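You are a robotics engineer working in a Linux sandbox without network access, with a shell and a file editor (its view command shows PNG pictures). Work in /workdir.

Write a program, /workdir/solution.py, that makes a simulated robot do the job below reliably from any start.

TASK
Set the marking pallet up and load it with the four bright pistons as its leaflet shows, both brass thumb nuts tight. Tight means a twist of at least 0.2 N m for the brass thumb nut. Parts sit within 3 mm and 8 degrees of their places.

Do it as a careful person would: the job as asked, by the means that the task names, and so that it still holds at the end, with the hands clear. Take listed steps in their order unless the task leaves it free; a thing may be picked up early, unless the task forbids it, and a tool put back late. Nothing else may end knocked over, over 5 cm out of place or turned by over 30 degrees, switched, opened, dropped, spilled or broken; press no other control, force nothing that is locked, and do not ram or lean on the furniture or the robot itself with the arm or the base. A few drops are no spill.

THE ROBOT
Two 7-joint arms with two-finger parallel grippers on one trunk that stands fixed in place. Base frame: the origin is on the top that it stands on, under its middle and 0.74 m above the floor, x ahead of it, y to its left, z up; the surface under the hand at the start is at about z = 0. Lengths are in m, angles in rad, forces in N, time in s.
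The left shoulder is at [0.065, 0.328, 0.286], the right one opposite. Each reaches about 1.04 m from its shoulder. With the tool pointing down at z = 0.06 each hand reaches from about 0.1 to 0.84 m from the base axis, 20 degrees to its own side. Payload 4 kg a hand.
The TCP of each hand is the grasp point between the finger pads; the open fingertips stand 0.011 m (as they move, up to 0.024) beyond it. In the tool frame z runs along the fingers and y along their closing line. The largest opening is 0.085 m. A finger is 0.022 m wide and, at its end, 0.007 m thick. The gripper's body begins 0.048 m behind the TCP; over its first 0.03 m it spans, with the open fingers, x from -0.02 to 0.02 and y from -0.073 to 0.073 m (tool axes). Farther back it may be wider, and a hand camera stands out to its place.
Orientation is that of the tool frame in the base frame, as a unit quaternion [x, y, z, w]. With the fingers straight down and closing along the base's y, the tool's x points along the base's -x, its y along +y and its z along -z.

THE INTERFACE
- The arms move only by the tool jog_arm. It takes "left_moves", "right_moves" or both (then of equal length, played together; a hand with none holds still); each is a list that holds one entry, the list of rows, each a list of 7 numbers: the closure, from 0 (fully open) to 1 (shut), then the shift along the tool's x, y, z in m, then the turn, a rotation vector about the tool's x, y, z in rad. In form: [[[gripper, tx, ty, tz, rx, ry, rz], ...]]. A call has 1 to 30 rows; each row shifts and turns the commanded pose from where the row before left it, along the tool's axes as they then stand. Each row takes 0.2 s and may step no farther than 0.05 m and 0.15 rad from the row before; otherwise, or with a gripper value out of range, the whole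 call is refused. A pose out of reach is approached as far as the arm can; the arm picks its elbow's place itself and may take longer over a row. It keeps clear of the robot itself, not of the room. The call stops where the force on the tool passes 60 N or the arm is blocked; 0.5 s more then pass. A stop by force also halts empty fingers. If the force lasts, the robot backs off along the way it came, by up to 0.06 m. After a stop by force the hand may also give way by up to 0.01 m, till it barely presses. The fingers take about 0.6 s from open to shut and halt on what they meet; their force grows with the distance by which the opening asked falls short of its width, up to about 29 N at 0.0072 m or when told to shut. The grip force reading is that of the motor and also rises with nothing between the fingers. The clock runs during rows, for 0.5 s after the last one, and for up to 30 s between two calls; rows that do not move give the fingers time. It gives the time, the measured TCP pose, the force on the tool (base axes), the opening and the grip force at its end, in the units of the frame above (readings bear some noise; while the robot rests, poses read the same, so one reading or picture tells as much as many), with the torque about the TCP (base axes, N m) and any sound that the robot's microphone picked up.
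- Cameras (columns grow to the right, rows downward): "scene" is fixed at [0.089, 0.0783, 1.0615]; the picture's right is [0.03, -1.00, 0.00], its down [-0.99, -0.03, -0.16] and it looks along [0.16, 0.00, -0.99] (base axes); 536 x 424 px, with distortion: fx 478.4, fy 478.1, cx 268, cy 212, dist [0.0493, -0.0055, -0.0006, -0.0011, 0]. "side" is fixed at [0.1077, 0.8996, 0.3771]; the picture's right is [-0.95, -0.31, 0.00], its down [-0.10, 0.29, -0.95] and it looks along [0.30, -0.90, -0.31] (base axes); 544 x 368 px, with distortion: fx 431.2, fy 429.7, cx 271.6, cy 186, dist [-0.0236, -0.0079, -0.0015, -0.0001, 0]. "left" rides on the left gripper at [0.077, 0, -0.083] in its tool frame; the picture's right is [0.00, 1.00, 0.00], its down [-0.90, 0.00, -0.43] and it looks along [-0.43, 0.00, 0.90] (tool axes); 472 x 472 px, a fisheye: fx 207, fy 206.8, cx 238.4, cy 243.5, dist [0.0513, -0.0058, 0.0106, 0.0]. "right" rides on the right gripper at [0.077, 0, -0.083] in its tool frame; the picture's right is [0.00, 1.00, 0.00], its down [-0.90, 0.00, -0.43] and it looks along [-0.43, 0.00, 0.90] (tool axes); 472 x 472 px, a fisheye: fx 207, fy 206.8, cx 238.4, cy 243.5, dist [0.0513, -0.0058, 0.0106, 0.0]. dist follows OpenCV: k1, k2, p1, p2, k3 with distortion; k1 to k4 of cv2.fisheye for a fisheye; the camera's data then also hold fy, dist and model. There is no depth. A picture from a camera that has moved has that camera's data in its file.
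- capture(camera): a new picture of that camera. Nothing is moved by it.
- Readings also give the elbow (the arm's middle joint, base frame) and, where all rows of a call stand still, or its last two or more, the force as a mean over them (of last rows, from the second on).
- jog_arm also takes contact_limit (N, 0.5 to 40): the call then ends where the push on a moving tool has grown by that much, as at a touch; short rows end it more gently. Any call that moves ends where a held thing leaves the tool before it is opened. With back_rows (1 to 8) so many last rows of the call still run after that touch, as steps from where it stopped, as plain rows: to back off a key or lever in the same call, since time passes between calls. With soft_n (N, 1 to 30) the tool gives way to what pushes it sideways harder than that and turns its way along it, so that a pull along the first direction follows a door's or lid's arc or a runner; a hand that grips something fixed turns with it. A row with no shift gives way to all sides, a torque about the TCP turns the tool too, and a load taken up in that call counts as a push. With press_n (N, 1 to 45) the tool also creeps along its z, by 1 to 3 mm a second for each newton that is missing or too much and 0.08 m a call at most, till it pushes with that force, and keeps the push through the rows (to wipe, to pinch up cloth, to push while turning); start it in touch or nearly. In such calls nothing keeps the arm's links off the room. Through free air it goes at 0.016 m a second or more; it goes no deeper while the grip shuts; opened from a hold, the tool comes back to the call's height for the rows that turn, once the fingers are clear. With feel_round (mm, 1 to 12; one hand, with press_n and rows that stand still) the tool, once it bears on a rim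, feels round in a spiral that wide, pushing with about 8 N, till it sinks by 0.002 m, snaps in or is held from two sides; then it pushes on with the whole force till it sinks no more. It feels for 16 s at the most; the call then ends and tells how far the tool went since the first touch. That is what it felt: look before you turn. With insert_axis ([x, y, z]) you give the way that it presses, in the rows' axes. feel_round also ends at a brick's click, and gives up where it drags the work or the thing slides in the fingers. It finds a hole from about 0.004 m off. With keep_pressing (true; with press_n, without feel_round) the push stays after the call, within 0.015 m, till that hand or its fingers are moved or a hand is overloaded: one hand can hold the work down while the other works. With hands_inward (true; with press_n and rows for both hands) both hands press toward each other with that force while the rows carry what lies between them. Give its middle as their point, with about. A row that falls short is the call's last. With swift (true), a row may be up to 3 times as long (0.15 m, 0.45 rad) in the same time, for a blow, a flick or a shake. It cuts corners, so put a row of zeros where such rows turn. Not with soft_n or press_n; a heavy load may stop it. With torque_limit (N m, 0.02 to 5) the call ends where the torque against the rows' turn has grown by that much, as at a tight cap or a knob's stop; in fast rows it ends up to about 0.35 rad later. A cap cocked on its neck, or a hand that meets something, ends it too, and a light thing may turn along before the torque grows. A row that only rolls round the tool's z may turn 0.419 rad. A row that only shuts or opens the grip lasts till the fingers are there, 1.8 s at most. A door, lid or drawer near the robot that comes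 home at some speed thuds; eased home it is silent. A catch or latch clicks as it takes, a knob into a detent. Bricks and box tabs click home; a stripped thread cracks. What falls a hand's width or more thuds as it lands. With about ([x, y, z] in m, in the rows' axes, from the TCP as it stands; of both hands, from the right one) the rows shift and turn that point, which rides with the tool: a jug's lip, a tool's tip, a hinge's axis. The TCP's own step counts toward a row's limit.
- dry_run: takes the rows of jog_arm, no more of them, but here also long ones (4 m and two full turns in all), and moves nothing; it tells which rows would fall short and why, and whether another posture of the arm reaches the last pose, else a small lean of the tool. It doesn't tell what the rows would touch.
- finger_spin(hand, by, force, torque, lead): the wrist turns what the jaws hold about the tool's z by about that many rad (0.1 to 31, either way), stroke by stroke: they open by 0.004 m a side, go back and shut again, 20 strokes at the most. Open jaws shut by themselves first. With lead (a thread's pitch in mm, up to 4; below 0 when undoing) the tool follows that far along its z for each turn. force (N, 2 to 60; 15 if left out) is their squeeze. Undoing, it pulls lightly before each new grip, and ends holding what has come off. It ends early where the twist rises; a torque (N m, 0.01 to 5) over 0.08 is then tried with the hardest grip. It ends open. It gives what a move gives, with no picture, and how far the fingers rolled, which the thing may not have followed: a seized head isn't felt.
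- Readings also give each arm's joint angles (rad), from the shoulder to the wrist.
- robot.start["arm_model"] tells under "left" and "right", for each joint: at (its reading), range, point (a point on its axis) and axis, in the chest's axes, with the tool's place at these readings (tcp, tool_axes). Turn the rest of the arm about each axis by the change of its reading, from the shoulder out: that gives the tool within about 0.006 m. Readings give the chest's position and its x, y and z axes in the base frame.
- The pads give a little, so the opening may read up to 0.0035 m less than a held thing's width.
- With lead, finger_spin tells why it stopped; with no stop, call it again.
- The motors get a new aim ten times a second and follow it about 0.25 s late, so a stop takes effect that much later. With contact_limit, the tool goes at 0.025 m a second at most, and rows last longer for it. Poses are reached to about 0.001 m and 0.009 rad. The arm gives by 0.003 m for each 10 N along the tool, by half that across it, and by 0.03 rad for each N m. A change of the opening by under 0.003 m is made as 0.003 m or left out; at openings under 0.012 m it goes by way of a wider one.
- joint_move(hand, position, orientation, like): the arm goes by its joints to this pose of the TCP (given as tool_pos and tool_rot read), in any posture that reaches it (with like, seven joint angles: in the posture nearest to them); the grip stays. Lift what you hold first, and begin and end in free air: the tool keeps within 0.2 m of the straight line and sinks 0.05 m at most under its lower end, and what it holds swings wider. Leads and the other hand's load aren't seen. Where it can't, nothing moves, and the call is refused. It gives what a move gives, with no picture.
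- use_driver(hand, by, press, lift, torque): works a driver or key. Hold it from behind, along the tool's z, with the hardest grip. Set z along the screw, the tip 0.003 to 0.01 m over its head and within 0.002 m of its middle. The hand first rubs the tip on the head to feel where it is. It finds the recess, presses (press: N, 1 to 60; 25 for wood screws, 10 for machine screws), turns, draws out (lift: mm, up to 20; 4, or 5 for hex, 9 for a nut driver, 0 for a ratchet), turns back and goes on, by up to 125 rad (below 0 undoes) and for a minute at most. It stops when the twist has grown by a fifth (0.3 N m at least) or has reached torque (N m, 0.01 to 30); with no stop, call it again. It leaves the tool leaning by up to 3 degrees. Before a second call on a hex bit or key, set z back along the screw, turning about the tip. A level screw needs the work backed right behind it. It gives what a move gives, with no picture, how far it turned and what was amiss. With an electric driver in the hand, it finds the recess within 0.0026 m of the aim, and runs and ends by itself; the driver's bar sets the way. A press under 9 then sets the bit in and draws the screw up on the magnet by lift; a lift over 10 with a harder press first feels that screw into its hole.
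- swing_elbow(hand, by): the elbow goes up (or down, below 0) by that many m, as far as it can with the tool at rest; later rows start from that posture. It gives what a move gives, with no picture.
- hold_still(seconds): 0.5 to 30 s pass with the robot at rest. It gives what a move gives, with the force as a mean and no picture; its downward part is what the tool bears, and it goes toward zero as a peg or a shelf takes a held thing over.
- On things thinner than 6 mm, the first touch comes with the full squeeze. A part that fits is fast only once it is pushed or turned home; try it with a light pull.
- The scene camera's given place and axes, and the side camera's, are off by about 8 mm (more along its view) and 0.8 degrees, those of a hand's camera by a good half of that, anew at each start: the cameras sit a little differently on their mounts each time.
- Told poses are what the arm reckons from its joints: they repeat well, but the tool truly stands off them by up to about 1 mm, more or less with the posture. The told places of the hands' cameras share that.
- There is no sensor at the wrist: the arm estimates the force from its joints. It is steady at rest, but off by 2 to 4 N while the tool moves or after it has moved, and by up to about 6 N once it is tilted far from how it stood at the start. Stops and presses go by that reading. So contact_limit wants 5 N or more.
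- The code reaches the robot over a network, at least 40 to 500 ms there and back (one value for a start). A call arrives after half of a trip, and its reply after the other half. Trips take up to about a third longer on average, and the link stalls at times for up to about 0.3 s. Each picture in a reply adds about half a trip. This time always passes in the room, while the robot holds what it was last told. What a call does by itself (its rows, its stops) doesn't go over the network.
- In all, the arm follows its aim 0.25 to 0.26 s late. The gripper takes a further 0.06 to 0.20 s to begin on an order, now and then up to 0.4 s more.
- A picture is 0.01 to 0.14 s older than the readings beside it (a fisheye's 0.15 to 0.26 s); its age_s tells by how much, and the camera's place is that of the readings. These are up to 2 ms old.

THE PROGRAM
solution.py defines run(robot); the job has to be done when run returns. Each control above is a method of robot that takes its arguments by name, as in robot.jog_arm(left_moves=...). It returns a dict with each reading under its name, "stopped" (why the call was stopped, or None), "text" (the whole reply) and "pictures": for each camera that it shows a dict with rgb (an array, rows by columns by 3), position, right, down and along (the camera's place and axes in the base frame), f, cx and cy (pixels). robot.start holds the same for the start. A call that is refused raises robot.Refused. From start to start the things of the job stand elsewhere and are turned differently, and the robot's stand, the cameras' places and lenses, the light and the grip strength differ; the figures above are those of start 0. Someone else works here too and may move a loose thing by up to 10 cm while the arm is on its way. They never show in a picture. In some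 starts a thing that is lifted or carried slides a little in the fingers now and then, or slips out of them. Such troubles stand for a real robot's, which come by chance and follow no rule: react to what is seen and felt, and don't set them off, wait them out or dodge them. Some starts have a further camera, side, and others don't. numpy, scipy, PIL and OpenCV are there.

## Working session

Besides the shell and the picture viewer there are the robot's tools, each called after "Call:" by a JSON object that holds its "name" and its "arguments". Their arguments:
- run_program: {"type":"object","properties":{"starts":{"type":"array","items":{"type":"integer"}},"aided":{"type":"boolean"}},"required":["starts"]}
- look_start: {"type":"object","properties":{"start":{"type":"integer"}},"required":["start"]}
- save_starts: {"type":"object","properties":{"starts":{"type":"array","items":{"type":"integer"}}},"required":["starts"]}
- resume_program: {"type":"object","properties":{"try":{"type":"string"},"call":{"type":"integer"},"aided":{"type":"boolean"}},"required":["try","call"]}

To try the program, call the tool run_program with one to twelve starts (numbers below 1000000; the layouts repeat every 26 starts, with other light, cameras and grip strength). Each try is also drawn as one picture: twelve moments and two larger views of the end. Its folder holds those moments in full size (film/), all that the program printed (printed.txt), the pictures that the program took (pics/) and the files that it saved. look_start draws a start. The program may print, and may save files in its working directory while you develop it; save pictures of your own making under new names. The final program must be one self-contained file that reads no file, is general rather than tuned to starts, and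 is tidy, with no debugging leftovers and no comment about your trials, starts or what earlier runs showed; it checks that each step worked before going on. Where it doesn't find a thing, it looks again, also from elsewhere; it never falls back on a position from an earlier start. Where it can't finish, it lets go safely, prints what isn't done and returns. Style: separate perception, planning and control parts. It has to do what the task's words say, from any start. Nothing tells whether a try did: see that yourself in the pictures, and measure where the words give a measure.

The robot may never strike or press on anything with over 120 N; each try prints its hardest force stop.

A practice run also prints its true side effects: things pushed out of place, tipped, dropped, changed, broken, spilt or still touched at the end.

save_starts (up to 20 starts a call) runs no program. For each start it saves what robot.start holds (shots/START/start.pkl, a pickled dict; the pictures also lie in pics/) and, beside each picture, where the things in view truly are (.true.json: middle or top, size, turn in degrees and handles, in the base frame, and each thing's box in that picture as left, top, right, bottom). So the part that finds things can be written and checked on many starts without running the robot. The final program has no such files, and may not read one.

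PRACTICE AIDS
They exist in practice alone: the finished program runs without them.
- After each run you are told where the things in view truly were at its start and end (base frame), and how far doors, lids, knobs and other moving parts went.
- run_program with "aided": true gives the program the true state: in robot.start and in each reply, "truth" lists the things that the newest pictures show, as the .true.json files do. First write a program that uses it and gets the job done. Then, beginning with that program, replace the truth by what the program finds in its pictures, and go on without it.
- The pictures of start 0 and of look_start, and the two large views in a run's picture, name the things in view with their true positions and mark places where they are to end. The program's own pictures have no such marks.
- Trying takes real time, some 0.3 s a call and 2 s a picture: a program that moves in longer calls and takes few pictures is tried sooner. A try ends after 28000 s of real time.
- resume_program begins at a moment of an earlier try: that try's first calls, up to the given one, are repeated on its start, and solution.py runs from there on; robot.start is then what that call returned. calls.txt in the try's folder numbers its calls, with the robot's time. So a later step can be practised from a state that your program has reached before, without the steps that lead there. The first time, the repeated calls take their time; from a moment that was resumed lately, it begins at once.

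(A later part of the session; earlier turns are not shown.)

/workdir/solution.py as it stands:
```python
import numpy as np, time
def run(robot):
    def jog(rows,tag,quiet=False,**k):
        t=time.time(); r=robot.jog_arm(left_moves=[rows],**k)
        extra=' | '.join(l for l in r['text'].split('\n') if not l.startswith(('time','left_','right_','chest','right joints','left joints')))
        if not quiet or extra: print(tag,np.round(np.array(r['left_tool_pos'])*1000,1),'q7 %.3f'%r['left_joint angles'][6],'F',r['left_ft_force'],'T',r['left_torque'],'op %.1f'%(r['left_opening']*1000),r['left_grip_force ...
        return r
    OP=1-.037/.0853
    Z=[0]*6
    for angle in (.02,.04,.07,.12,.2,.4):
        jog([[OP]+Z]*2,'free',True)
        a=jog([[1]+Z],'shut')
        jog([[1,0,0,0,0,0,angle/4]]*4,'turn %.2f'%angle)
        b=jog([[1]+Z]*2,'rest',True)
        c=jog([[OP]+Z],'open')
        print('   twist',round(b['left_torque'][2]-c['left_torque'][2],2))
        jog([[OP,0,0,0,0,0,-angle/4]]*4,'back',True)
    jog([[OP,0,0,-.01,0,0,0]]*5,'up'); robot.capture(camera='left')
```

```bash
cd /workdir && cat src/60_space.py src/65_planner.py src/70_arm.py
```

```text
# ======================================================================================
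# Planning: free space, postures and routes
# ======================================================================================

SWIVELS = np.radians([0, -15, 15, -30, 30, -50, 50, -75, 75])
LEVERS = np.array([0.7, 0.7, 0.45, 0.55, 0.25, 0.33, 0.1])
LINK_RADII = np.array([0.066] * 4 + [0.06] * 5 + [0.05] * 2)
RAISED = np.array([0, 0.1, 0, 1.15, 0, 1.75, 0])
ROUTE_MARGIN, SIGHT = 0.014, 0.03


@functools.lru_cache(maxsize=None)
def hand_balls(opening, grain):
    """The hand as balls, from the fingertips back; a fine grain also marks the tips' corners."""
    hand = hand_solid(opening)
    corners = [(x * PAD_WIDTH / 2, y * (opening / 2 + out), fingertip(opening), 0)
               for x in (-1, 1) for y in (-1, 1) for out in (0, 0.007)]
    body = np.vstack([hand.balls(grain), camera_mounts().balls(0.014), corners])
    return body[np.argsort(-body[:, 2])]


def travel(a, b):
    """About how far the arm's farthest points go between two postures."""
    return norm((a - b) * LEVERS)


class Space:
    """What one arm has to keep clear of, and the postures and routes that do."""

    def __init__(self, chain, solid):
        self.chain, self.solid = chain, solid

    def hand_room(self, tools, body):
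        """The clearance of balls that ride on the tool, for each of its poses."""
        room = np.full(tools.shape[:-2], SIGHT)
        for chunk in np.array_split(body, -(-len(body) // 48)):
            points = apply(tools, chunk[:, :3])
            near = self.solid.around(points, chunk[:, 3].max() + SIGHT)
            room = np.minimum(room, (near.distance(points) - chunk[:, 3]).min(axis=-1))
        return room

    def arm_room(self, q, body):
        """The clearance of the links from the room, and of the hand from the upper arm."""
        shoulder, elbow, wrist, tool = (v[..., None, :] if v.shape[-1] == 3 else v for v in self.chain.joints(q))
        back = apply(tool, [-0.17 * Z])
        points = np.concatenate([a + np.array(shares)[:, None] * (b - a) for a, b, shares in (
            (shoulder, elbow, (0.45, 0.63, 0.82, 1)), (elbow, wrist, (0.2, 0.4, 0.6, 0.8, 1)),
            (wrist, back, (0.5, 1)))], axis=-2)
        room = (self.solid.around(points, 0.1).distance(points) - LINK_RADII).min(axis=-1)
        hand, upper = apply(tool, body[:, :3]) - shoulder, elbow - shoulder
        share = np.clip(np.sum(hand * upper, axis=-1) / self.chain.upper ** 2, 0, 1)
        own = norm(hand - share[..., None] * upper) - body[:, 3] - LINK_RADII[0]
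        return np.minimum(room, own.min(axis=-1))

    def room(self, q, body):
        return np.minimum(self.arm_room(q, body), self.hand_room(self.chain.tool(q), body))

    def postures(self, tools, *onward):
        """For each pose the easiest posture and its cost, and those at poses that follow from it."""
        body = hand_balls(0.04, 0.02)
        found = np.zeros((1 + len(onward), len(tools), 7))
        costs = np.full(len(tools), np.inf)
        reach = norm(tools[:, :3, 3] - self.chain.hand * tools[:, :3, 2] - self.chain.shoulder)
        possible = (reach > 0.235) & (reach < self.chain.upper + self.chain.fore - 0.004)
        for swivel in SWIVELS:
            todo = np.nonzero(possible & (costs > swivel ** 2 + 0.25))[0]
            if not len(todo):
                break
            q, good = self.chain.solve(tools[todo], swivel)
            chain = [q]
            for goals in onward:
                there, miss = self.chain.refine(q, goals[todo], 4)
                good &= (miss < MM) & (np.abs(there - q).max(axis=-1) < 1.0)
                chain.append(there)
            chain = np.array(chain)
            slack = self.chain.slack(chain).min(axis=0)
            room = self.arm_room(chain, body).min(axis=0)
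            cost = (swivel ** 2 + np.sum(ramp(slack, 0.25, 0.0) ** 2, axis=-1)
                    + ramp(chain[..., 3].min(axis=0), 0.6, 0.1) + ramp(room, SIGHT, 0.0))
            better = good & (slack.min(axis=-1) > 0.04) & (room > 0.004) & (cost < costs[todo])
            costs[todo[better]], found[:, todo[better]] = cost[better], chain[:, better]
        return costs, *found

    def route(self, start, goal, body):
        """Postures between which straight moves of the joints are free, or None."""
        ends = np.array([start, goal])
        end_room = self.room(ends, body)

        def is_free(q):
            away = np.stack([travel(q, end) for end in ends], axis=-1)
            return self.room(q, body) > np.minimum(ROUTE_MARGIN, (end_room - 2 * MM + 0.05 * away).min(axis=-1))

        nodes, verdicts = ends, {}
        for vias in self.detours(ends):
            vias = vias[(self.chain.slack(vias).min(axis=-1) > 0.05) & is_free(vias)]
            nodes = np.vstack([nodes, vias[:40]])
            lengths = travel(nodes[:, None], nodes) + 0.05
            for edge, free in verdicts.items():
                lengths[edge] = lengths[edge[::-1]] = lengths[edge] if free else np.inf
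            for _ in range(80):
                reached, previous = dijkstra(lengths, indices=1, return_predecessors=True)
                if np.isinf(reached[0]):
                    break
                path = [0]
                while path[-1] != 1:
                    path.append(int(previous[path[-1]]))
                for edge in zip(path, path[1:]):
                    if edge not in verdicts:
                        a, b = nodes[list(edge)]
                        steps = np.linspace(a, b, 3 + int(np.abs(a - b) @ LEVERS / 0.025))
                        verdicts[edge] = verdicts[edge[::-1]] = is_free(steps).all()
                    if not verdicts[edge]:
                        lengths[edge] = lengths[edge[::-1]] = np.inf
                        break
                else:
                    return nodes[path[1:]]
        return None

    def detours(self, ends):
        """Ever wilder postures to pass through: the straight way lifted, then drawn in, then any."""
        line = np.linspace(*ends, 5)
        tools = self.chain.tool(line)
        yield np.vstack([self.chain.refine(line, shifted(tools, lift * Z))[0] for lift in (0.03, 0.07, 0.13, 0.22)])
        yield np.vstack([line + share * (RAISED - line) * [0, 1, 1, 1, 1, 1, 0] for share in (0.4, 0.7, 1)])
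        chance = np.random.default_rng(0)
        for spread in (0.25, 0.5, 0.8, 1.1):
            yield ends[0] + chance.random((120, 1)) * (ends[1] - ends[0]) + chance.normal(0, spread, (120, 7))
# ======================================================================================
# Planning: grasps and viewpoints
# ======================================================================================

YAWS = np.radians(np.arange(0, 360, 15))
PITCHES = (0, 8, 15, 22, 30, 40, 50, 60, 72, 90)
CARRY_HEIGHT, HOVER = 0.12, 0.07
PLAY, LEAST_ROOM = 0.009, 0.0012


@functools.lru_cache(maxsize=None)
def grasps_of(kind):
    """Poses of the tool in a part's axes that close along its y, with their costs, the best first."""
    half, low, high = np.array(kind.face) * MM
    across = np.linspace(-1, 1, 9) * min(half, 0.45 * PAD_WIDTH)
    face, below = (np.stack(np.broadcast_arrays(across[:, None], 0, heights), axis=-1).reshape(-1, 3)
                   for heights in (np.linspace(low, high, 12), low - np.linspace(0.6, 8, 6) * MM))
    tip, found = fingertip(kind.width), []
    for pitch in sorted({sign * pitch for pitch in PITCHES for sign in (-1, 1)}):
        matrix = turn(Y, math.radians(pitch)) @ TOOL_DOWN
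        options = []
        for aside, depth in itertools.product((0, -3.5, 3.5, -7, 7), np.arange(0, 14, 0.5)):
            grasp = pose((low + high) / 2 * Z - matrix @ [aside * MM, 0, tip - depth * MM], matrix)
            on_face, too_low = ((np.abs(p[:, 0]) < PAD_WIDTH / 2) & (p[:, 2] < tip)
                                for p in (apply(inverse(grasp), points) for points in (face, below)))
            if on_face.mean() > 0.42 and not too_low.any():
                cost = (pitch / 25) ** 2 + 2.5 * (1 - on_face.mean()) + 0.012 * aside ** 2 - 0.002 * depth
                options.append((cost, aside, depth, grasp))
        chosen = []
        for option in sorted(options, key=lambda o: o[0]):
            if all(option[1] != other[1] or abs(option[2] - other[2]) > 1.9 for other in chosen):
                chosen.append(option)
        own = Space(None, kind.model.solid)
        found += [(cost, grasp) for cost, _, _, grasp in chosen
                  if own.hand_room(grasp, hand_balls(kind.width + PLAY, 0)) > LEAST_ROOM]
    return sorted(found, key=lambda option: option[0])


def approaches(part):
    """Turns of a grasp about the part's axis, skews that the fingers take out as they shut, and costs."""
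    kind, frame = part.kind, part.frame
    yaws, rolls = YAWS if kind.is_round else YAWS[::12], [0.0]
    if kind.is_round and tilt_of(frame) > 0.2:
        yaws = yaws + math.atan2(frame[2, 1], frame[2, 0])
    elif not kind.symmetry:
        yaws = yaws - yaw_of(frame)
    elif kind.leans and kind.falls and apply(frame, kind.model.hull)[:, 2].min() < 5 * MM:
        rolls = np.radians([0, -7, 7, -14, 14])
    yaws, rolls = (v.ravel() for v in np.meshgrid(yaws, rolls))
    pivot = pose(np.mean(kind.face[1:]) * MM * Z)
    bore_hidden = np.abs(np.cos(yaws)) * (kind.is_round and kind.symmetry > 0)
    return (pose(matrix=turn(Z, yaws)), pivot @ pose(matrix=turn(X, rolls)) @ inverse(pivot),
            1.5 * bore_hidden + 50 * rolls ** 2)


def squared(kind, hold):
    """How a part sits in the tool's axes once the pads have turned and centred it."""
    across = hold[1, :3] * ([1, 1, 0] if kind.is_round else Y)
    centre = apply(hold, np.mean(kind.face[1:]) * MM * Z)
    return shifted(turned(hold, swing(hold[:3, :3] @ unit(across), Y), centre), -centre[1] * Y)


def least_lift(kind):
    return max(kind.entry + 0.008, 0.03)


def carry_lift(kind, frame):
    """How far a part in this pose has to rise to be carried."""
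    return max(CARRY_HEIGHT - apply(frame, kind.model.hull)[:, 2].min(), 0.04)


@dataclass
class Target:
    """The poses in which a part may be put: at one of its places, or on the bench to be gripped anew."""

    frames: np.ndarray
    goal: np.ndarray = None


def place_target(kind, pallet, goal):
    yaws = np.arange(kind.symmetry) * 2 * np.pi / kind.symmetry if kind.symmetry else YAWS
    return Target(pallet @ goal @ pose(matrix=turn(Z, yaws)), goal)


def bench_target(kind, spot, matrix):
    height = -(kind.model.hull @ matrix[2]).min()
    turns = turn(Z, YAWS) @ matrix
    return Target(pose(spot + height * Z - turns @ kind.model.middle * [1, 1, 0], turns))


@dataclass
class Station:
    """A pose of the tool at a part, the posture from which it gets there, and the part in the tool's axes."""

    tool: np.ndarray
    entry: np.ndarray
    cost: float
    target: Target
    hold: np.ndarray


class Planner:
    """Chooses how one arm takes, puts and views things."""

    def __init__(self, chain, solid, posture):
        self.space, self.posture = Space(chain, solid), posture

    def stations(self, kind, tools, entries, *onward):
        """Costs of working at these poses, and the postures at their entries."""
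        costs, postures = np.full(len(tools), np.inf), np.zeros((len(tools), 7))
        body = hand_balls(kind.width + PLAY, 0)
        todo = np.nonzero(apply(tools, body[body[:, 3] > 0.01, :3])[..., 2].min(axis=-1) > 0.01)[0]
        room = self.space.hand_room(tools[todo], body) if len(todo) else np.zeros(0)
        todo, room = todo[room > LEAST_ROOM], room[room > LEAST_ROOM]
        if len(todo):
            cost, _, postures[todo], *_ = self.space.postures(*(poses[todo] for poses in (tools, entries, *onward)))
            free = np.min([self.space.hand_room(poses[todo], hand_balls(kind.width + PLAY, 0.012))
                           for poses in (entries, *onward)], axis=0)
            costs[todo] = np.where(free > 0, cost + ramp(room, 0.008, 0) + ramp(free, SIGHT, 0), np.inf)
        return costs, postures

    def picks(self, kind, tools):
        return self.stations(kind, tools, tools @ pose(-HOVER * Z), shifted(tools, least_lift(kind) * Z))

    def drops(self, kind, frame, tools):
        return self.stations(kind, tools, shifted(tools, carry_lift(kind, frame) * Z))

    def placing(self, kind, hold, targets):
        """The best way to put a part, held in this pose of the tool's axes, at one of some targets."""
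        best = None
        for target in targets:
            tools = target.frames @ inverse(hold)
            costs, postures = self.drops(kind, target.frames[0], tools)
            costs += 0.5 * travel(postures, self.posture)
            i = np.argmin(costs)
            if costs[i] < (best.cost if best else np.inf):
                best = Station(tools[i], postures[i], costs[i], target, hold)
        return best

    def picking(self, part, targets, shunned=(), limit=np.inf):
        """The best way to take a part so that it can then be put at one of some targets."""
        kind, best = part.kind, None
        spins, skews, extra = approaches(part)
        for grasp_cost, grasp in grasps_of(kind):
            if grasp_cost + 0.3 > limit:
                break
            tools = part.frame @ skews @ spins @ grasp
            costs, postures = self.picks(kind, tools)
            costs += grasp_cost + extra + 0.3 * travel(postures, self.posture) + 3 * tools[:, 2, 1] ** 2
            for tool in shunned:
                costs += [3.0 * (gap(tool, other)[0] < 0.02 and gap(tool, other)[1] < 0.4) for other in tools]
            for target in targets:
                usable = [i for i in np.argsort(costs)[:48 // len(target.frames)] if costs[i] < limit]
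                if not usable:
                    break
                ends = target.frames @ spins[usable, None] @ grasp
                end_costs, end_postures = self.drops(kind, target.frames[0], ends.reshape(-1, 4, 4))
                totals = (costs[usable, None] + end_costs.reshape(ends.shape[:2])
                          + 0.3 * travel(postures[usable, None], end_postures.reshape(*ends.shape[:2], 7)))
                i = usable[np.argmin(totals.min(axis=1))]
                if totals.min() < limit:
                    limit = totals.min()
                    best = Station(tools[i], postures[i], limit, target, inverse(spins[i] @ grasp))
        return best

    def widest_opening(self, kind, tool):
        """How far the fingers can be opened round a part without meeting its neighbours."""
        for play in (0.026, 0.02, 0.014):
            if self.space.hand_room(tool, hand_balls(kind.width + play, 0)) > 0.004:
                return kind.width + play
        return kind.width + PLAY

    def vantage(self, point, distance, yaw=None, pitch=0.0, bearing=(0.0, 0.0)):
        """A posture that shows a point, near a wished yaw and pitch of the tool and at a bearing in its x and y."""
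        yaws, pitches, scales = (v.ravel() for v in np.meshgrid(
            YAWS, np.radians([0, -15, 15, -30, 30, -45, 45]), [1, 1.3]))
        matrices = turn(Z, yaws) @ turn(Y, pitches) @ TOOL_DOWN
        eyes = point - matrices @ unit([*np.tan(bearing), 1]) * (distance * scales)[:, None]
        tools = pose(eyes - matrices @ HAND_CAMERA, matrices)
        wishes = 6 * (pitches - pitch) ** 2 + 3 * (scales - 1) + (0 if yaw is None else 2 * wrap(yaws - yaw) ** 2)
        wishes += 20 * np.maximum(0, self.space.chain.shoulder[0] + 0.08 - tools[:, 0, 3])
        wishes[self.space.hand_room(tools, hand_balls(FULL_OPENING, 0.014)) < ROUTE_MARGIN] = np.inf
        order = [i for i in np.argsort(wishes) if np.isfinite(wishes[i])
                 and self.space.solid.entry(eyes[i], point) > 1 - 0.07 / distance]
        for chunk in np.array_split(order, len(order) // 48 + 1):
            if len(chunk):
                costs, postures = self.space.postures(tools[chunk])
                costs += wishes[chunk] + 0.8 * travel(postures, self.posture)
                if np.isfinite(costs.min()):
                    return postures[np.argmin(costs)]
        return None


def rest_posture(chain, solid):
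    """A posture that holds an arm high and out to its own side."""
    bearings = math.copysign(1, chain.shoulder[1]) * np.radians([50, 35, 65, 20, 0])
    postures = (RAISED + [(bearing, lean, 0, 0, 0, 0, 0) for lean in (0, 0.2) for bearing in bearings]) * chain.sense
    room = Space(chain, solid).room(postures, hand_balls(FULL_OPENING, 0.014))
    return postures[np.argmax(np.minimum(room, 0.025))]


def spare_spots(scene, part, chains):
    """Free places on the bench, within easy reach, where a part can be stood to be gripped anew."""
    cells = scene.ground.bare_spots()
    things = scene.obstacles(part)[1:]
    room = np.minimum(things.distance(cells + 0.01 * Z), things.distance(cells + 0.1 * Z) - 0.03)
    reach = np.min([np.abs(norm((cells - chain.shoulder)[:, :2]) - 0.45) for chain in chains], axis=0)
    girth = norm(part.kind.model.hull[:, :2]).max()
    costs = 40 * np.maximum(0, girth + 0.045 - room) + 30 * reach ** 2 + norm(cells - scene.pallet[:3, 3])
    costs[room < girth + 0.008] = np.inf
    spots = []
    while len(spots) < 4 and np.isfinite(costs.min(initial=np.inf)):
        cell = cells[np.argmin(costs)]
        spots.append(cell)
        costs[norm(cells - cell) < 0.1] = np.inf
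    return spots
# ======================================================================================
# Control: the arms
# ======================================================================================

LEG = 1.1


class Trouble(Exception):
    """A step did not go as planned; it may go better when tried again."""


class Arm:
    """One arm's readings and moves, and what it holds."""

    def __init__(self, rig, side, start):
        self.rig, self.side = rig, side
        self.chain = Chain(start["arm_model"][side], start["chest position"])
        self.read(start)
        self.aim, self.closure = self.tool, 0.0
        self.mount = self.rest = self.kind = self.hold = None

    def read(self, reply):
        turn_now = Rotation.from_quat(reply[self.side + "_tool_rot"]).as_matrix()
        self.tool = pose(reply[self.side + "_tool_pos"], turn_now)
        self.posture = np.array(reply[self.side + "_joint angles"], float)
        self.force = np.array(reply[self.side + "_ft_force"], float)
        self.torque = np.array(reply[self.side + "_torque"], float)
        self.opening = float(reply[self.side + "_opening"])

    def solid(self, posture=None):
        if posture is None:
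            return arm_solid(self.chain, self.posture) + (hand_solid(self.opening) + camera_mounts()).moved(self.tool)
        hand = hand_solid(FULL_OPENING) + camera_mounts()
        return arm_solid(self.chain, posture) + hand.moved(self.chain.tool(posture))

    def load(self):
        return self.kind.model.solid.moved(self.hold) if self.kind else Solid()

    def balls(self):
        return np.vstack([hand_balls(round(self.opening, 3), 0.012), self.load().balls(0.008)])

    def has_lost_load(self):
        return self.kind is not None and self.opening < min(self.kind.width - 0.004, 0.6 * self.kind.width + 0.01)

    def play(self, rows, **options):
        """Plays rows of shifts and turns; gives why they were stopped, if they were."""
        for first in range(0, len(rows), 30):
            moves = [[[self.closure, *map(float, row)] for row in rows[first:first + 30]]]
            reply = self.rig.call("jog_arm", **{self.side + "_moves": moves}, **options)
            if reply["stopped"] or "commanded pose" in reply["text"] or "press_n" in options:
                self.aim = self.tool
                return reply["stopped"] or "the pose was not reached"
        return None

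    def jog(self, goal, step=0.03, spin=0.12, pause=0, **options):
        """Goes straight to a pose; gives why it was stopped, if it was."""
        distance, angle = gap(self.aim, goal)
        way = between(self.aim, goal, np.linspace(0, 1, 2 + int(max(distance / step, angle / spin))))
        rows = [(*move[:3, 3], *rotvec(move[:3, :3])) for move in inverse(way[:-1]) @ way[1:]]
        start, self.aim = self.aim, goal
        stopped = self.play(rows + [np.zeros(6)] * pause, **options)
        if stopped and "row's line" in stopped and distance > MM:
            self.aim = between(start, goal, (self.tool - start)[:3, 3] @ (goal - start)[:3, 3] / distance ** 2)
        return stopped

    def rise(self, height, **options):
        stopped = self.jog(shifted(self.aim, height * Z), **options)
        if height > 0.02 and gap(self.aim, self.tool)[0] > 1.4 * MM:
            self.aim = self.tool
        return stopped

    def set_opening(self, opening):
        self.closure = float(np.clip(1 - opening / FULL_OPENING, 0, 1))
        self.play([np.zeros(6)])

    def follow(self, route):
        """Goes by the joints from posture to posture; tells whether it got there."""
        for posture in route:
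            legs = 1 + int(np.abs(posture - self.posture)[:6].max() / LEG)
            for leg in np.linspace(self.posture, posture, legs + 1)[1:]:
                tool = self.chain.tool(leg)
                try:
                    reply = self.rig.call(
                        "joint_move", hand=self.side, position=tool[:3, 3].tolist(), like=leg.tolist(),
                        orientation=Rotation.from_matrix(tool[:3, :3]).as_quat().tolist())
                except self.rig.robot.Refused:
                    return False
                self.aim = self.tool if reply["stopped"] else tool
                if reply["stopped"] or travel(self.posture, leg) > 0.12:
                    return False
        return True

    def feel_for_hole(self, force, radius):
        """Presses the held part straight down and feels round till it sinks."""
        self.play([np.zeros(6)] * 2, press_n=force, feel_round=radius / MM, insert_axis=(-self.tool[2, :3]).tolist())


class Rig:
    """The robot: passes calls on, keeps the arms' readings and takes pictures."""

    def __init__(self, robot):
        self.robot = robot
        self.arms = [Arm(self, side, robot.start) for side in ("left", "right")]
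        self.stand = stand_solid([arm.chain for arm in self.arms])

    def call(self, name, **arguments):
        reply = getattr(self.robot, name)(**arguments)
        for arm in self.arms:
            arm.read(reply)
        return reply

    def other(self, arm):
        return next(other for other in self.arms if other is not arm)

    def view(self, picture):
        body = self.stand + joined(arm.solid() for arm in self.arms)
        return View(picture, body[body.distances(np.array(picture["position"], float)) > 0.012])

    def capture(self, camera):
        return self.view(self.robot.capture(camera=camera)["pictures"][camera])

    def look(self, arm):
        view = self.capture(arm.side)
        if arm.mount is not None:
            view.frame, view.trust = view.told @ arm.mount, 1
        return view
```

```bash
cd /workdir && cat src/80_job.py dev/hooks.py
```

```text
# ======================================================================================
# Control: the job
# ======================================================================================

CALIBRATION_VIEWS = ((0.36, 0, 0, (0, 0)), (0.25, -70, 0, (0, 22)), (0.19, -150, 0, (-12, 0)),
                     (0.25, 0, -15, (10, 0)), (0.25, 70, 0, (0, -22)))


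class Job:
    """Works through the leaflet's steps, and checks each one."""

    def __init__(self, robot):
        self.rig, self.scene = Rig(robot), Scene()
        self.first_views = [self.rig.view(picture) for picture in robot.start["pictures"].values()]
        self.arm, self.shunned, self.last_seen = None, [], None

    # ---- moving and looking ----

    def planner(self, arm, but=None):
        other = self.rig.other(arm)
        solid = self.scene.obstacles(but) + self.rig.stand + other.solid(other.rest)
        return Planner(arm.chain, solid, arm.posture)

    def reach(self, arm, posture):
        """Takes an arm to a posture by a free route; tells whether it got there."""
        for _ in range(3):
            solid = self.scene.obstacles() + self.rig.stand + self.rig.other(arm).solid()
            route = Space(arm.chain, solid).route(arm.posture, posture, arm.balls())
            if route is None:
                break
            arrived = arm.follow(route)
            self.check_load(arm)
            if arrived:
                return True
        return False

    def go(self, arm, posture):
        if not self.reach(arm, posture):
            raise Trouble("found no way for the arm")

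    def check_load(self, arm):
        if arm.has_lost_load():
            name, arm.kind, self.last_seen = arm.kind.name, None, arm.tool[:3, 3]
            raise Trouble(f"the {name} slipped out of the fingers")

    def park(self, arm):
        if travel(arm.posture, arm.rest) > 0.1:
            self.go(arm, arm.rest)

    def employ(self, arm):
        """Clears the way for one arm, and measures its camera if that is still to do."""
        self.park(self.rig.other(arm))
        self.arm = arm
        if arm.mount is None:
            self.calibrate(arm)

    def view_from(self, arm, point, distance, **wishes):
        posture = self.planner(arm).vantage(point, distance, **wishes)
        if posture is None or not self.reach(arm, posture):
            return None
        arm.set_opening(FULL_OPENING)
        return self.rig.look(arm)

    def calibrate(self, arm):
        scene, views = self.scene, []
        outward = scene.pallet[:3, 3] - arm.chain.shoulder
        facing = math.atan2(outward[1], outward[0]) + np.pi
        for distance, yaw, pitch, bearing in CALIBRATION_VIEWS:
            views.append(self.view_from(arm, scene.pallet[:3, 3], distance, yaw=facing + math.radians(yaw + 180),
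                                        pitch=math.radians(pitch), bearing=np.radians(bearing)))
        views = [view for view in views if view]
        pallet = find_pallet(views[0]).frame
        pallet = flat_pose(*pallet[:2, 3], PALLET_TOP, yaw_of(pallet))
        mount, fit = calibrate([(view, view.blockers + scene.solids()) for view in views], pallet)
        if fit.support < 0.7:
            raise Trouble("the hand's camera could not be measured")
        arm.mount = mount
        scene.set_pallet(fit.frame)
        for view in views:
            view.trust = 1
        if not scene.views:
            scene.read_layout(self.first_views + views)
        for view in views:
            scene.update(view)

    def search(self, kinds):
        """Looks over the bench till none of these kinds is missing, or all of it has been seen."""
        scene, spots = self.scene, self.scene.ground.spots
        wanted = (scene.obstacles()[1:].distance(spots + 0.03 * Z) > 0) & (self.rig.stand.distance(spots) > 0.01)
        wanted &= (spots[..., 1] < scene.bench_end) & (spots[..., 1] > scene.bench_end - 0.9)
        near = scene.pallet[:3, 3] if self.last_seen is None else self.last_seen
        while any(scene.missing(kind) for kind in kinds):
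            spot = scene.ground.next_search(wanted, near)
            if spot is None:
                return
            view = self.view_from(self.arm, spot, 0.27)
            if view:
                scene.update(view)

    # ---- taking a part ----

    def place_targets(self, kind):
        return [place_target(kind, self.scene.pallet, goal) for goal in self.scene.open_goals(kind)]

    def bench_targets(self, part, matrix):
        spots = spare_spots(self.scene, part, [self.arm.chain])
        return [bench_target(part.kind, spot, matrix) for spot in spots]

    def choose(self, part):
        """The arm and the grasp for a part: to its place if it can be, else to a spot to grip it anew."""
        arms = sorted(self.rig.arms, key=lambda arm: arm is not self.arm)
        choices = [self.place_targets(part.kind), self.bench_targets(part, np.eye(3))]
        if tilt_of(part.frame) > 0.7:
            choices.append(self.bench_targets(part, part.frame[:3, :3]))
        for targets in choices:
            best, limit = None, np.inf
            for arm in arms:
                station = self.planner(arm, part).picking(part, targets, self.shunned, limit)
                if station:
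                    best, limit = (arm, station, targets), station.cost - 3
            if best:
                return best
        raise Trouble(f"found no way to grip the {part.kind.name}")

    def tool_for(self, part, view, station, planned):
        """The station's pose moved along with its part as now seen, or None if that is too far off."""
        kind = part.kind
        self.scene.update(view, part)
        if part not in self.scene.parts or part.kind is not kind:
            self.last_seen = planned[:3, 3]
            return None
        distance, angle = kind.mismatch(part.frame, planned)
        if distance > 0.007 or angle > 0.3:
            return None
        return kind.twin(part.frame, planned, kind.is_round) @ inverse(planned) @ station.tool

    def pick(self, part):
        """Takes a part; gives where it can be put, or None if it has to be looked for anew."""
        kind, planned = part.kind, part.frame
        arm, station, targets = self.choose(part)
        self.employ(arm)
        self.go(arm, station.entry)
        arm.set_opening(self.planner(arm, part).widest_opening(kind, station.tool))
        tool = self.tool_for(part, self.rig.look(arm), station, planned)
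        if tool is None:
            return None
        hover = tool @ pose(-HOVER * Z)
        arm.jog(hover)
        stopped = arm.jog(tool, step=0.005, pause=1, contact_limit=9)
        tool = None if stopped else self.tool_for(part, self.rig.look(arm), station, planned)
        if tool is None:
            arm.jog(hover)
            self.shunned += [station.tool] * bool(stopped)
            return None
        if gap(tool, arm.aim)[0] > MM or gap(tool, arm.aim)[1] > 0.03:
            arm.jog(tool, step=0.003)
        hold = squared(kind, inverse(arm.tool) @ part.frame)
        arm.set_opening(0)
        if abs(arm.opening - kind.width) > 0.004:
            arm.set_opening(kind.width + PLAY)
            arm.jog(hover)
            self.shunned.append(station.tool)
            return None
        self.scene.parts.remove(part)
        arm.kind, arm.hold = kind, hold
        lift = max(least_lift(kind), carry_lift(kind, part.frame))
        if not arm.chain.refine(arm.posture, shifted(arm.aim, (lift + 0.02) * Z), 8)[1] < MM:
            lift = least_lift(kind)
        arm.rise(lift, step=0.015)
        self.check_load(arm)
        return targets

    # ---- putting a part ----

    def measure_hold(self, arm):
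        """Looks at the held part and the pallet in one picture."""
        view = self.rig.look(arm)
        fit = self.scene.find_held(view, arm.kind, arm.tool, arm.hold)
        if fit.support > 0.4:
            arm.hold = fit.frame
        view.blockers += arm.load().moved(arm.tool).grown(MM)
        self.scene.follow_pallet(view)
        return view

    def seat_pose(self, arm, station):
        """The tool's pose that has the held part at its target."""
        frame = station.tool @ station.hold
        if station.target.goal is not None:
            frame = arm.kind.twin(self.scene.pallet @ station.target.goal, frame)
        return frame @ inverse(arm.hold)

    def put(self, targets):
        arm = self.arm
        kind = arm.kind
        station = self.planner(arm).placing(kind, arm.hold, targets)
        if station is None:
            raise Trouble(f"found no way to put the {kind.name} down")
        self.go(arm, station.entry)
        arm.play([np.zeros(6)])
        self.measure_hold(arm)
        goal = station.target.goal
        entry = 0.0 if goal is None else kind.entry
        seat = self.seat_pose(arm, station)
        arm.jog(shifted(seat, (arm.aim[2, 3] - seat[2, 3]) * Z))
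        arm.jog(shifted(seat, (entry + 0.007) * Z), step=0.012, pause=1)
        self.check_load(arm)
        view = self.measure_hold(arm)
        seat = mouth = self.seat_pose(arm, station)
        if kind is PIN and goal is not None:
            point = apply(self.scene.pallet, goal[:3, 3])
            mouth = shifted(seat, (self.scene.tab_hole(view, point) - point) * [1, 1, 0])
        arm.jog(shifted(mouth, (entry + 0.002) * Z))
        if mouth is not seat:
            self.lower(arm, shifted(mouth, (entry - 0.0025) * Z), True)
            arm.jog(shifted(arm.aim, (seat - mouth)[:3, 3]))
        if kind is NUT and goal is not None:
            self.screw_on(arm, seat)
        else:
            self.lower(arm, seat, goal is not None)
        frame = arm.tool @ arm.hold
        if goal is not None:
            frame = kind.twin(self.scene.pallet @ goal, frame, kind.symmetry == 1)
        arm.kind = None
        arm.set_opening(kind.width + PLAY)
        arm.rise(0.05, step=0.012, pause=1)
        view = self.rig.look(arm)
        part = self.scene.find_seated(view, kind, frame)
        self.scene.parts.append(part)
        self.scene.follow_pallet(view)
        if goal is not None:
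            distance, angle = kind.mismatch(part.frame, self.scene.pallet @ goal)
            if part.score > LIKELY and distance < 0.0025 and angle < 0.12:
                part.goal = goal
        arm.rise(max(0, station.entry is not None and arm.chain.tool(station.entry)[2, 3] - arm.aim[2, 3]))

    def lower(self, arm, seat, into_hole):
        """Lets the held part down till it is home, feeling for the way in where it catches."""
        for _ in range(4):
            arm.rise(seat[2, 3] - 0.002 - arm.aim[2, 3], step=0.002, contact_limit=arm.kind.push)
            self.check_load(arm)
            if arm.tool[2, 3] - seat[2, 3] < 0.002 or not into_hole:
                return
            arm.feel_for_hole(10, 0.003)

    def screw_on(self, arm, seat):
        arm.rise(-0.008, step=0.001, contact_limit=6)
        for _ in range(5):
            reply = self.rig.call("finger_spin", hand=arm.side, by=25, force=15, torque=NUT_TORQUE, lead=THREAD_PITCH)
            arm.aim = arm.tool
            if "twist" in reply["text"] or reply["stopped"]:
                break

    # ---- the whole job ----

    def prepare(self):
        scene = self.scene
        scene.read_layout(self.first_views)
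        for arm in self.rig.arms:
            arm.rest = rest_posture(arm.chain, scene.obstacles() + self.rig.stand)
        self.employ(self.rig.arms[0])
        self.last_seen = scene.kit[:3, 3]
        for along in (0.1, -0.06):
            view = self.view_from(self.arm, scene.kit[:3, 3] + along * X, 0.26)
            if view:
                scene.update(view)
        self.search(STEPS)

    def advance(self, kind):
        """Brings one more part of a kind to its place, or nearer to it."""
        if not self.scene.loose(kind):
            self.scene.ground.searched[:] = False
            self.search([kind])
        parts = self.scene.loose(kind)
        if not parts:
            raise Trouble(f"found no {kind.name}")
        targets = self.pick(max(parts, key=lambda part: part.score))
        if targets:
            self.put(targets)

    def work(self):
        for kind in STEPS:
            for _ in range(3 + 2 * len(kind.goals)):
                if not self.scene.open_goals(kind):
                    break
                try:
                    self.advance(kind)
                except Trouble as trouble:
                    print(trouble)
                    if self.arm.kind:
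                        return
            if self.scene.open_goals(kind):
                print("not done:", kind.name)
                return
        self.park(self.arm)


def run(robot):
    job = Job(robot)
    job.prepare()
    job.work()


# ---------------- dev hooks ----------------
import pickle, time, sys, os, traceback
np.set_printoptions(precision=3, suppress=True, linewidth=220)
def show(F): return '(%.1f %.1f %.1f) yaw %.1f tilt %.1f' % (*(F[:3, 3] * 1000), np.degrees(yaw_of(F)), np.degrees(tilt_of(F)))
def rel(A, B):
    D = inverse(A) @ B
    return 'd %s r %s' % ((D[:3, 3] * 1000).round(1), np.degrees(rotvec(D[:3, :3])).round(1))
DEV = dict(n=0, job=None)
class Recorder:
    def __init__(s, robot):
        s._r, s.Refused, s.start = robot, robot.Refused, robot.start
        s.f = type(robot).__name__ != 'Fake'
        s.dump('start', {}, robot.start)
    def dump(s, name, kw, r):
        if not s.f: return
        if isinstance(r, dict):
            r = dict(r); r['pictures'] = {c: {**p, 'rgb': int(np.asarray(p['rgb']).sum())} for c, p in r.get('pictures', {}).items()}
        with open('log_%02d.pkl' % (DEV['n'] // 150), 'ab') as f: pickle.dump((name, kw, r), f)
    def __getattr__(s, name):
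        def call(**kw):
            DEV['n'] += 1
            try: r = getattr(s._r, name)(**kw)
            except s.Refused as e:
                s.dump(name, kw, str(e)); print('  #%d REFUSED' % DEV['n'], name, e); raise
            s.dump(name, kw, r)
            if name == 'capture': print('  #%d capture' % DEV['n']); return r
            side = kw.get('hand') or ('left' if 'left_moves' in kw else 'right')
            extra = ' | '.join(l.replace('the force on the tool changed by as much as was asked; the commanded pose now lies on the row\'s line, as far along as the tool got', 'TOUCH').replace(' (left hand)', '').replace('the left tool went since the first touch', 'went') for l in r['text'].split('\n') if not l.startswith(('time', 'left_', 'right_', 'chest', 'right joints', 'left joints')))
            opts = {k: v for k, v in kw.items() if k not in ('hand', 'position', 'orientation', 'like', 'left_moves', 'right_moves', 'insert_axis')}
            p = np.array(r[side + '_tool_pos']) * 1000
            aim = [a for a in DEV['job'].rig.arms if a.side == side][0].aim
            err = (p - aim[:3, 3] * 1000).round(1) if name == 'jog_arm' else ''
            print('  #%d %s %s %s %s e%s F%s op %.1f t %.0f %s' % (DEV['n'], side[0], name[:5], opts or '', p.round(1), err, np.array(r[side + '_ft_force']), r[side + '_opening'] * 1000, r['time'], extra))
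            return r
        return call
def trace(cls, name, after=None, before=None):
    f = getattr(cls, name)
    def g(*a, **k):
        if before: before(*a, **k)
        t = time.process_time(); r = f(*a, **k)
        if after: after(r, time.process_time() - t, *a, **k)
        return r
    setattr(cls, name, g)
def ptxt(p): return '%s %s sc %.2f gr %.2f %s' % (p.kind.name, show(p.frame), p.score, p.grain * 1000, 'S' if p.spread is STEADY else 'L')
def before_update(sc, view, focus=None): DEV['parts'] = list(sc.parts); DEV['old'] = None if focus is None else focus.frame
def after_update(r, t, sc, view, focus=None):
    for p in sc.parts:
        if p not in DEV['parts']: print('     + ' + ptxt(p))
    for p in DEV['parts']:
        if p not in sc.parts: print('     - ' + ptxt(p))
    if focus is not None: print('     focus', ptxt(focus), rel(DEV['old'], focus.frame))
    if t > 3: print('     update %.1f s' % t)
trace(Scene, 'update', after_update, before_update)
trace(Scene, 'find_held', lambda r, t, sc, v, k, tool, hold: print('     held sup %.2f n %d' % (r.support, r.counts[0]), 'shift', ((apply(r.frame, k.model.middle) - apply(hold, k.model.middle)) * 1000).round(1), 'rot', np.degrees(rotvec(r.frame[:3, :3] @ hold[:3, :3].T)).round(1)))
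trace(Scene, 'follow_pallet', lambda r, t, sc, v: print('     pallet sup %.2f n %d' % (r.support, r.counts[0]), rel(DEV['pal'], r.frame)), lambda sc, v: DEV.update(pal=sc.pallet))
trace(Scene, 'find_seated', lambda r, t, sc, v, k, F: print('     seated', ptxt(r), 'vs release', rel(F, r.frame), 'vs goal', min((rel(sc.pallet @ g, k.twin(r.frame, sc.pallet @ g)) for g in k.goals if norm((sc.pallet @ g - r.frame)[:2, 3]) < .02), default='')))
trace(Scene, 'tab_hole', lambda r, t, sc, v, p: print('     tab hole off by', ((r - p) * 1000).round(1)))
trace(Job, 'choose', lambda r, t, j, p: print('== PICK', ptxt(p), r[0].side, 'cost %.1f pitch %.0f' % (r[1].cost, 180 - np.degrees(tilt_of(r[1].hold))), 'goal' if r[1].target.goal is not None else 'STAGE', '%.1fs' % t))
trace(Planner, 'placing', lambda r, t, *a: print('== PUT', None if r is None else '%s cost %.1f' % (show(r.tool @ r.hold), r.cost)))
trace(Job, 'calibrate', lambda r, t, j, a: print('== mount', show(a.mount), 'pallet', show(j.scene.pallet)))
trace(Job, 'prepare', lambda r, t, j: print('== SURVEY\n' + '\n'.join('     ' + ptxt(p) for p in sorted(j.scene.parts, key=lambda p: p.kind.name))))
def save_state(j, kind):
    if not j.rig.robot.f: return
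    sc = j.scene
    st = dict(n=DEV['n'], start={k: v for k, v in DEV['start'].items() if k != 'pictures'}, arm=j.arm.side, ground={k: getattr(sc.ground, k).astype(bool) for k in ('bare', 'filled', 'searched')}, clutter=vars(sc.clutter),
              scene={k: getattr(sc, k) for k in ('pallet', 'kit', 'leaflets', 'bench_end')},
              arms={a.side: dict(mount=a.mount, rest=a.rest, closure=a.closure, aim=a.aim) for a in j.rig.arms},
              parts=[(STEPS.index(p.kind), p.frame, p.spread is STEADY, p.score, p.grain, [i for i, g in enumerate(p.kind.goals) if g is p.goal]) for p in sc.parts])
    pickle.dump(st, open('state_%03d.pkl' % DEV['n'], 'wb')); print('== STATE', DEV['n'], kind.name)
trace(Job, 'advance', None, save_state)
_run, _init = run, Job.__init__
def init(j, robot):
    _init(j, robot); DEV['job'] = j
Job.__init__ = init
def load_state(j):
    st, sc = DEV['state'], j.scene
    vars(sc).update(st['scene']); vars(sc.ground).update(st['ground']); sc.ground.filled = sc.ground.filled.astype(int); sc.clutter = Solid(**st['clutter'])
    for a in j.rig.arms:
        vars(a).update(st['arms'][a.side])
        if a.side == st['arm']: j.arm = a
    for k, F, steady, score, grain, g in st['parts']:
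        sc.parts.append(Part(STEPS[k], F, STEADY if steady else LEANING, score, 0, grain, STEPS[k].goals[g[0]] if g else None))
def run(robot):
    DEV['start'] = robot.start
    if RESUME:
        st = DEV['state'] = pickle.load(open(RESUME, 'rb')); DEV['n'] = st['n']
        robot.start.setdefault('arm_model', st['start']['arm_model']); robot.start.setdefault('pictures', {})
        Job.prepare = load_state
    t = time.time()
    try: _run(Recorder(robot))
    except Exception: print('CRASH'); traceback.print_exc(file=sys.stdout)
    print('real %.0f s cpu %.0f s calls %d' % (time.time() - t, time.process_time(), DEV['n']))
```

```bash
cd /workdir && cat dev/lib.py dev/replay.py dev/kin.py dev/collect.py dev/sub.py; ls dev runs tmp | head -150
```

```text
import glob,pickle,sys,json,time
sys.path.insert(0,"/workdir"); from tools_truth import truth,start
for f in sorted(glob.glob('/workdir/src/*.py')): exec(compile(open(f).read(),f,'exec'))
np.set_printoptions(precision=3,suppress=True,linewidth=200)
def rec(f):
    d=pickle.load(open(f,'rb')); v=View(d['pic'],robot_of(d['r'],eye=d['pic']['position'])); v.tool=d['T']; v.op=d['op']; v.hand=hand_solid(d['op']).moved(d['T']); v.r=d['r']; return v
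S0=start(0); CH={s:Chain(S0['arm_model'][s],S0['chest position']) for s in('left','right')}
def robot_of(r,eye):
    out=stand_solid(CH.values())
    for s in CH:
        T=pose(r[s+'_tool_pos'],Rotation.from_quat(r[s+'_tool_rot']).as_matrix())
        out+=arm_solid(CH[s],np.array(r[s+'_joint angles']))+(hand_solid(r[s+'_opening'])+camera_mounts()).moved(T)
    return out[out.distances(np.array(eye,float))>.012]
def start_views(s):
    r=start(s); return [View(p,robot_of(r,p['position'])) for p in r['pictures'].values()]
def crop(v,c,half,n=450,gamma=1):
    uv=v.project(c); h=half/v.pixel_size(c); s=n/(2*h)
    M=np.array([[s,0,n/2-s*uv[0]],[0,s,n/2-s*uv[1]]])
    im=cv2.warpAffine(v.rgb,M,(n,n),flags=cv2.INTER_CUBIC)
    return (255*np.clip(im/255,0,1)**gamma).astype(np.uint8)[...,::-1].copy(),M
def overlay(v,model,F,blockers,half=None,n=450,gamma=.7,c=None):
    im,M=crop(v,apply(F,model.middle) if c is None else c,half or model.radius*1.15,n,gamma)
    e=find_edges(v,model,F,blockers,1.5)
    for p,h,t in zip(v.project(e.points)@M[:,:2].T+M[:,2],e.hits(),e.weights>.5):
        cv2.circle(im,(int(p[0]*8),int(p[1]*8)),12 if t else 8,((0,255,0) if t else (255,255,0)) if h>.5 else (255,0,255),-1,cv2.LINE_AA,3)
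    return im
def grid(ims,cols):
    ims=list(ims)
    while len(ims)%cols: ims.append(np.zeros_like(ims[0]))
    return np.vstack([np.hstack(ims[i:i+cols]) for i in range(0,len(ims),cols)])
def show(F): return '(%.1f %.1f %.1f) yaw %.1f tilt %.1f'%(*(F[:3,3]*1000),np.degrees(yaw_of(F)),np.degrees(tilt_of(F)))
def dims(make,x0,obs,free=None,rounds=4,spread=(3,3,3,3,3,10),prior=2.0):
    """obs: list of [frame, sights, spread?]; refine the sizes x and all frames"""
    x=np.array(x0,float); free=list(range(len(x))) if free is None else free
    for it in range(rounds):
        m=make(x); rows=[];res=[];W=[]; sp=[np.full(len(free),prior)]
        for k,o in enumerate(obs):
            s=o[2] if len(o)>2 else spread
            o[0]=fit_edges(m,o[0],o[1],s,(2,1.5) if it else (4,3,2,1.5)).frame
            sp.append(np.r_[np.array(s[:3])*MM,np.radians(s[3:])]+1e-7)
            for v,b in o[1]:
                e=find_edges(v,m,o[0],b,2 if it<2 else 1.5)
                if not len(e.points): continue
                J=np.zeros((len(e.points),len(free)+6*len(obs))); J[:,len(free)+6*k:len(free)+6*k+6]=e.jacobian(pose(apply(o[0],m.middle)))
                from scipy.spatial import cKDTree
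                eye=apply(inverse(o[0]),v.eye)
                allp=lambda m:np.vstack([m.creases[0],m.solid.flanks(eye,m.spacing)[0]]+[k.points for k in m.marks])
                P0=allp(m); idx=cKDTree(P0).query(apply(inverse(o[0]),e.points))[1]
                for j,i in enumerate(free):
                    for h in (1e-4,-1e-4):
                        y=x.copy(); y[i]+=h; P1=allp(make(y))
                        if len(P1)==len(P0): J[:,j]=(((P1-P0)[idx]@o[0][:3,:3].T)*e.slopes).sum(1)/h; break
                rows.append(J);res.append(e.offsets);W.append(e.found)
        sp=np.concatenate(sp); J=np.vstack(rows); r=np.concatenate(res); W=np.concatenate(W)
        st=robust_step(J,r,W,sp,0*sp,.8 if it<2 else .5); x[free]+=st[:len(free)]
        for k,o in enumerate(obs):
            A=pose(apply(o[0],m.middle)); o[0]=A@twist(st[len(free)+6*k:len(free)+6*k+6])@inverse(A)@o[0]
    sd=np.sqrt(np.diag(np.linalg.inv((J.T*W/.25)@J+np.diag(sp**-2.))))[:len(free)]
    print('dims',np.round(x,2),'\n  sd',np.round(sd,2),'res',np.median(np.abs(r-J@st)[W>.5]).round(3)); return x
NAMES={'blue spigot':BLUE_SPIGOT,'red spigot':RED_SPIGOT,'index pin':PIN,'wide bright piston':WIDE_PISTON,'narrow bright piston':NARROW_PISTON,'spacer sleeve':SLEEVE,'mask plate':MASK}
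def bbox_centre(p):
    h=p.kind.model.hull; return apply(p.frame,(h.min(0)+h.max(0))/2)
def compare(parts,things):
    things=[t for t in things if t['name'] in NAMES]; used=set()
    for p in sorted(parts,key=lambda p:p.kind.name):
        c=bbox_centre(p); m=[(norm(c-t['centre']),i) for i,t in enumerate(things) if NAMES[t['name']] is p.kind]
        txt=''
        if m:
            d,i=min(m); t=things[i]
            if d<.03:
                used.add(i); dy=wrap(np.degrees(yaw_of(p.frame))-t['yaw'],360/p.kind.symmetry) if p.kind.symmetry else 0
                txt='err %s yaw %.1f tilt %.1f'%(((c-t['centre'])*1000).round(1),dy,np.degrees(tilt_of(p.frame))-t['tilt'])
            else: txt='FALSE'
        print('   %-14s %s sc %.2f gr %.2f %s %s'%(p.kind.name,show(p.frame),p.score,p.grain*1000,'S' if p.spread==STEADY else 'L',txt))
    for i,t in enumerate(things):
        if i not in used: print('   MISSED',t['name'],t['centre'],t['tilt'])
def unpk(x):
    t,d=x
    if t=='V':
        v=View.__new__(View); vars(v).update(d); v.rgb=v.rgb.astype(np.float32); v.layers={}; v.open=None; v.blockers=Solid(); v.valid=(np.hypot(*(np.indices((472,472))-v.centre[::-1,None,None]))<=239).astype(np.float32); return v
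    return Solid(**d) if t=='S' else d
def load_obs(f): return [[[unpk(x) for x in r] for r in L] for L in pickle.load(open(f,'rb'))]
"""exec this, then: job=replay('runs/009_start17', upto=N, src=False). Uses the run's own solution.py unless src=True."""
import sys,pickle,glob,os,time,io,contextlib
sys.path.insert(0,'/workdir')
import numpy as np, cv2
class End(BaseException): pass
PICS={}
def load_log(d):
    out=[]
    for g in sorted(glob.glob(d+'/log_*.pkl')):
        f=open(g,'rb')
        while True:
            try: out.append(pickle.load(f))
            except Exception: break
    for g in glob.glob(d+'/pics/*.png'): PICS[int(cv2.imread(g).sum())]=g
    return out
def decode(r):
    r=dict(r); r['pictures']={c:{**p,'rgb':cv2.imread(PICS[p['rgb']])[...,::-1].copy()} for c,p in r.get('pictures',{}).items()}; return r
class Fake:
    replay=1
    class Refused(Exception): pass
    def __init__(s,d,upto): s.log=load_log(d); s.start=decode(s.log[0][2]); s.i=0; s.upto=upto
    def __getattr__(s,name):
        def call(**kw):
            s.i+=1
            if s.i>=len(s.log) or DEV['n']>s.upto: raise End
            n,k,r=s.log[s.i]
            if n!=name: print('DIVERGED at',DEV['n'],n,name); raise End
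            if isinstance(r,str): raise s.Refused(r)
            return decode(r)
        return call
def load_code(d,src=False):
    text=open(d+'/solution.py').read()
    if src:
        import build; text=build.source()+text[text.index('\nRESUME ='):]
    exec(compile(text,'sol','exec'),globals())
    lib=open('/workdir/dev/lib.py').read()
    exec(lib[lib.index('def crop('):],globals())
def play(d,upto=10**6,quiet=True):
    with contextlib.redirect_stdout(io.StringIO() if quiet else sys.stdout):
        try: run(Fake(d,upto))
        except End: pass
        except Trouble as e: print('TROUBLE',e,file=sys.stderr)
    return DEV['job']
exec(open('/workdir/dev/lib.py').read())
LAY=pickle.load(open('/workdir/tmp/layouts.pkl','rb'))
def true_scene(s):
    sc=Scene(); vars(sc).update(LAY[s]); T=truth(s)
    P=[t for t in T if t['name']=='marking pallet'][0]; sc.pallet=flat_pose(*P['centre'][:2],PALLET_TOP,np.radians(P['yaw']))
    sl=sorted([t['centre'] for t in T if t['name']=='spacer sleeve'],key=lambda c:-c[1])[0]
    sc.kit=flat_pose(sl[0]-.076,sl[1]-.072,KIT_TOP,np.pi/2)
    dx=sl[0]+.11-sc.leaflets[0][0,3]
    for t in T:
        if t['name'] in NAMES:
            k=NAMES[t['name']]; R=turn(Z,np.radians(t['yaw']))@turn(X,np.radians(t['tilt'])); h=k.model.hull
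            F=pose(np.array(t['centre'])-R@((h.min(0)+h.max(0))/2),R)
            if t['tilt']>5: F[2,3]-=min(0,apply(F,h)[:,2].min())
            sc.parts.append(Part(k,F,STEADY,1))
    for k,(x,y),yaw in ((NUT,(-73,127),0),(NUT,(-15,127),0),(KEY,(58,101),np.pi/2)):
        sc.parts.append(Part(k,flat_pose(sc.kit[0,3]+y*MM,sc.kit[1,3]-x*MM,KIT_TOP,yaw),STEADY,1))
    return sc
STAND=stand_solid(CH.values())
def body_of(side,q): return arm_solid(CH[side],q)+(hand_solid(FULL_OPENING)+camera_mounts()).moved(CH[side].tool(q))
"""python3 dev/collect.py runs/X out.pkl : all sightings of a run"""
exec(open('/workdir/dev/replay.py').read())
d=sys.argv[1]; load_code(d,False)
OB=[]
def pk(v): return ('V',{k:(x.astype(np.uint8) if k=='rgb' else None if k=='valid' else x) for k,x in vars(v).items() if k not in('layers','open','blockers')})
def up(r,t,sc,v,focus=None):
    for p in sc.parts:
        if p.goal is None and (p is focus or (v.pixel_size(p.middle)<.0011 and sc.in_sight(v,p))):
            OB.append([('D',(DEV['n'],'loose',STEPS.index(p.kind),p.frame)),pk(v),('S',vars(sc.sight(v,p)[1]))])
trace(Scene,'update',up)
trace(Scene,'find_held',lambda r,t,sc,v,k,tool,hold: OB.append([('D',(DEV['n'],'held',STEPS.index(k),tool@r.frame)),pk(v),('S',vars(v.blockers))]))
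trace(Scene,'find_seated',lambda r,t,sc,v,k,F: OB.append([('D',(DEV['n'],'seated',STEPS.index(k),r.frame)),pk(v),('S',vars(sc.sight(v)[1]))]))
j=play(d,quiet=True)
pickle.dump([OB],open(sys.argv[2],'wb')); print(len(OB))
def sub(f,a,b):
    f='/workdir/'+f; s=open(f).read(); assert s.count(a)==1,(f,a,s.count(a)); open(f,'w').write(s.replace(a,b))
def cut(f,a,b,new):
    f='/workdir/'+f; s=open(f).read(); assert s.count(a)==1,(f,a,s.count(a)); i=s.index(a); j=s.index(b,i+1) if b else len(s); open(f,'w').write(s[:i]+new+s[j:])
dev:
arm0.py
base.py
collect.py
e1.py
e2.py
e3.py
e4.py
e5.py
hooks.py
kin.py
lib.py
mot.py
replay.py
sub.py
view.py

runs:
003_start19
004_start0
005_start0
006_start0
007_start10
008_start10
009_start17
010_start17
011_start17
012_start17
013_start17
014_start17
015_start17
016_start17
017_start17
018_start17
019_start17

tmp:
a.png
b.png
cal.py
cal0R.pkl
cal10L.pkl
cal2.py
col.py
d.py
e.py
k1.txt
k2.txt
layouts.pkl
leaf.py
leaf00.png
leaf02.png
leaf10.png
leaf12.png
leaf20.png
left.png
m.png
m0.png
m12.png
m18.png
m24.png
m6.png
o.txt
obs12.pkl
obs16.pkl
obs17.pkl
pal12.pkl
pal16.pkl
r.py
right.png
room.py
room2.py
scene.png
side.png
t.py
t1.py
t2.py
t3.py
v.png
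v1.py
v2.py
v3.py
v4.py
```

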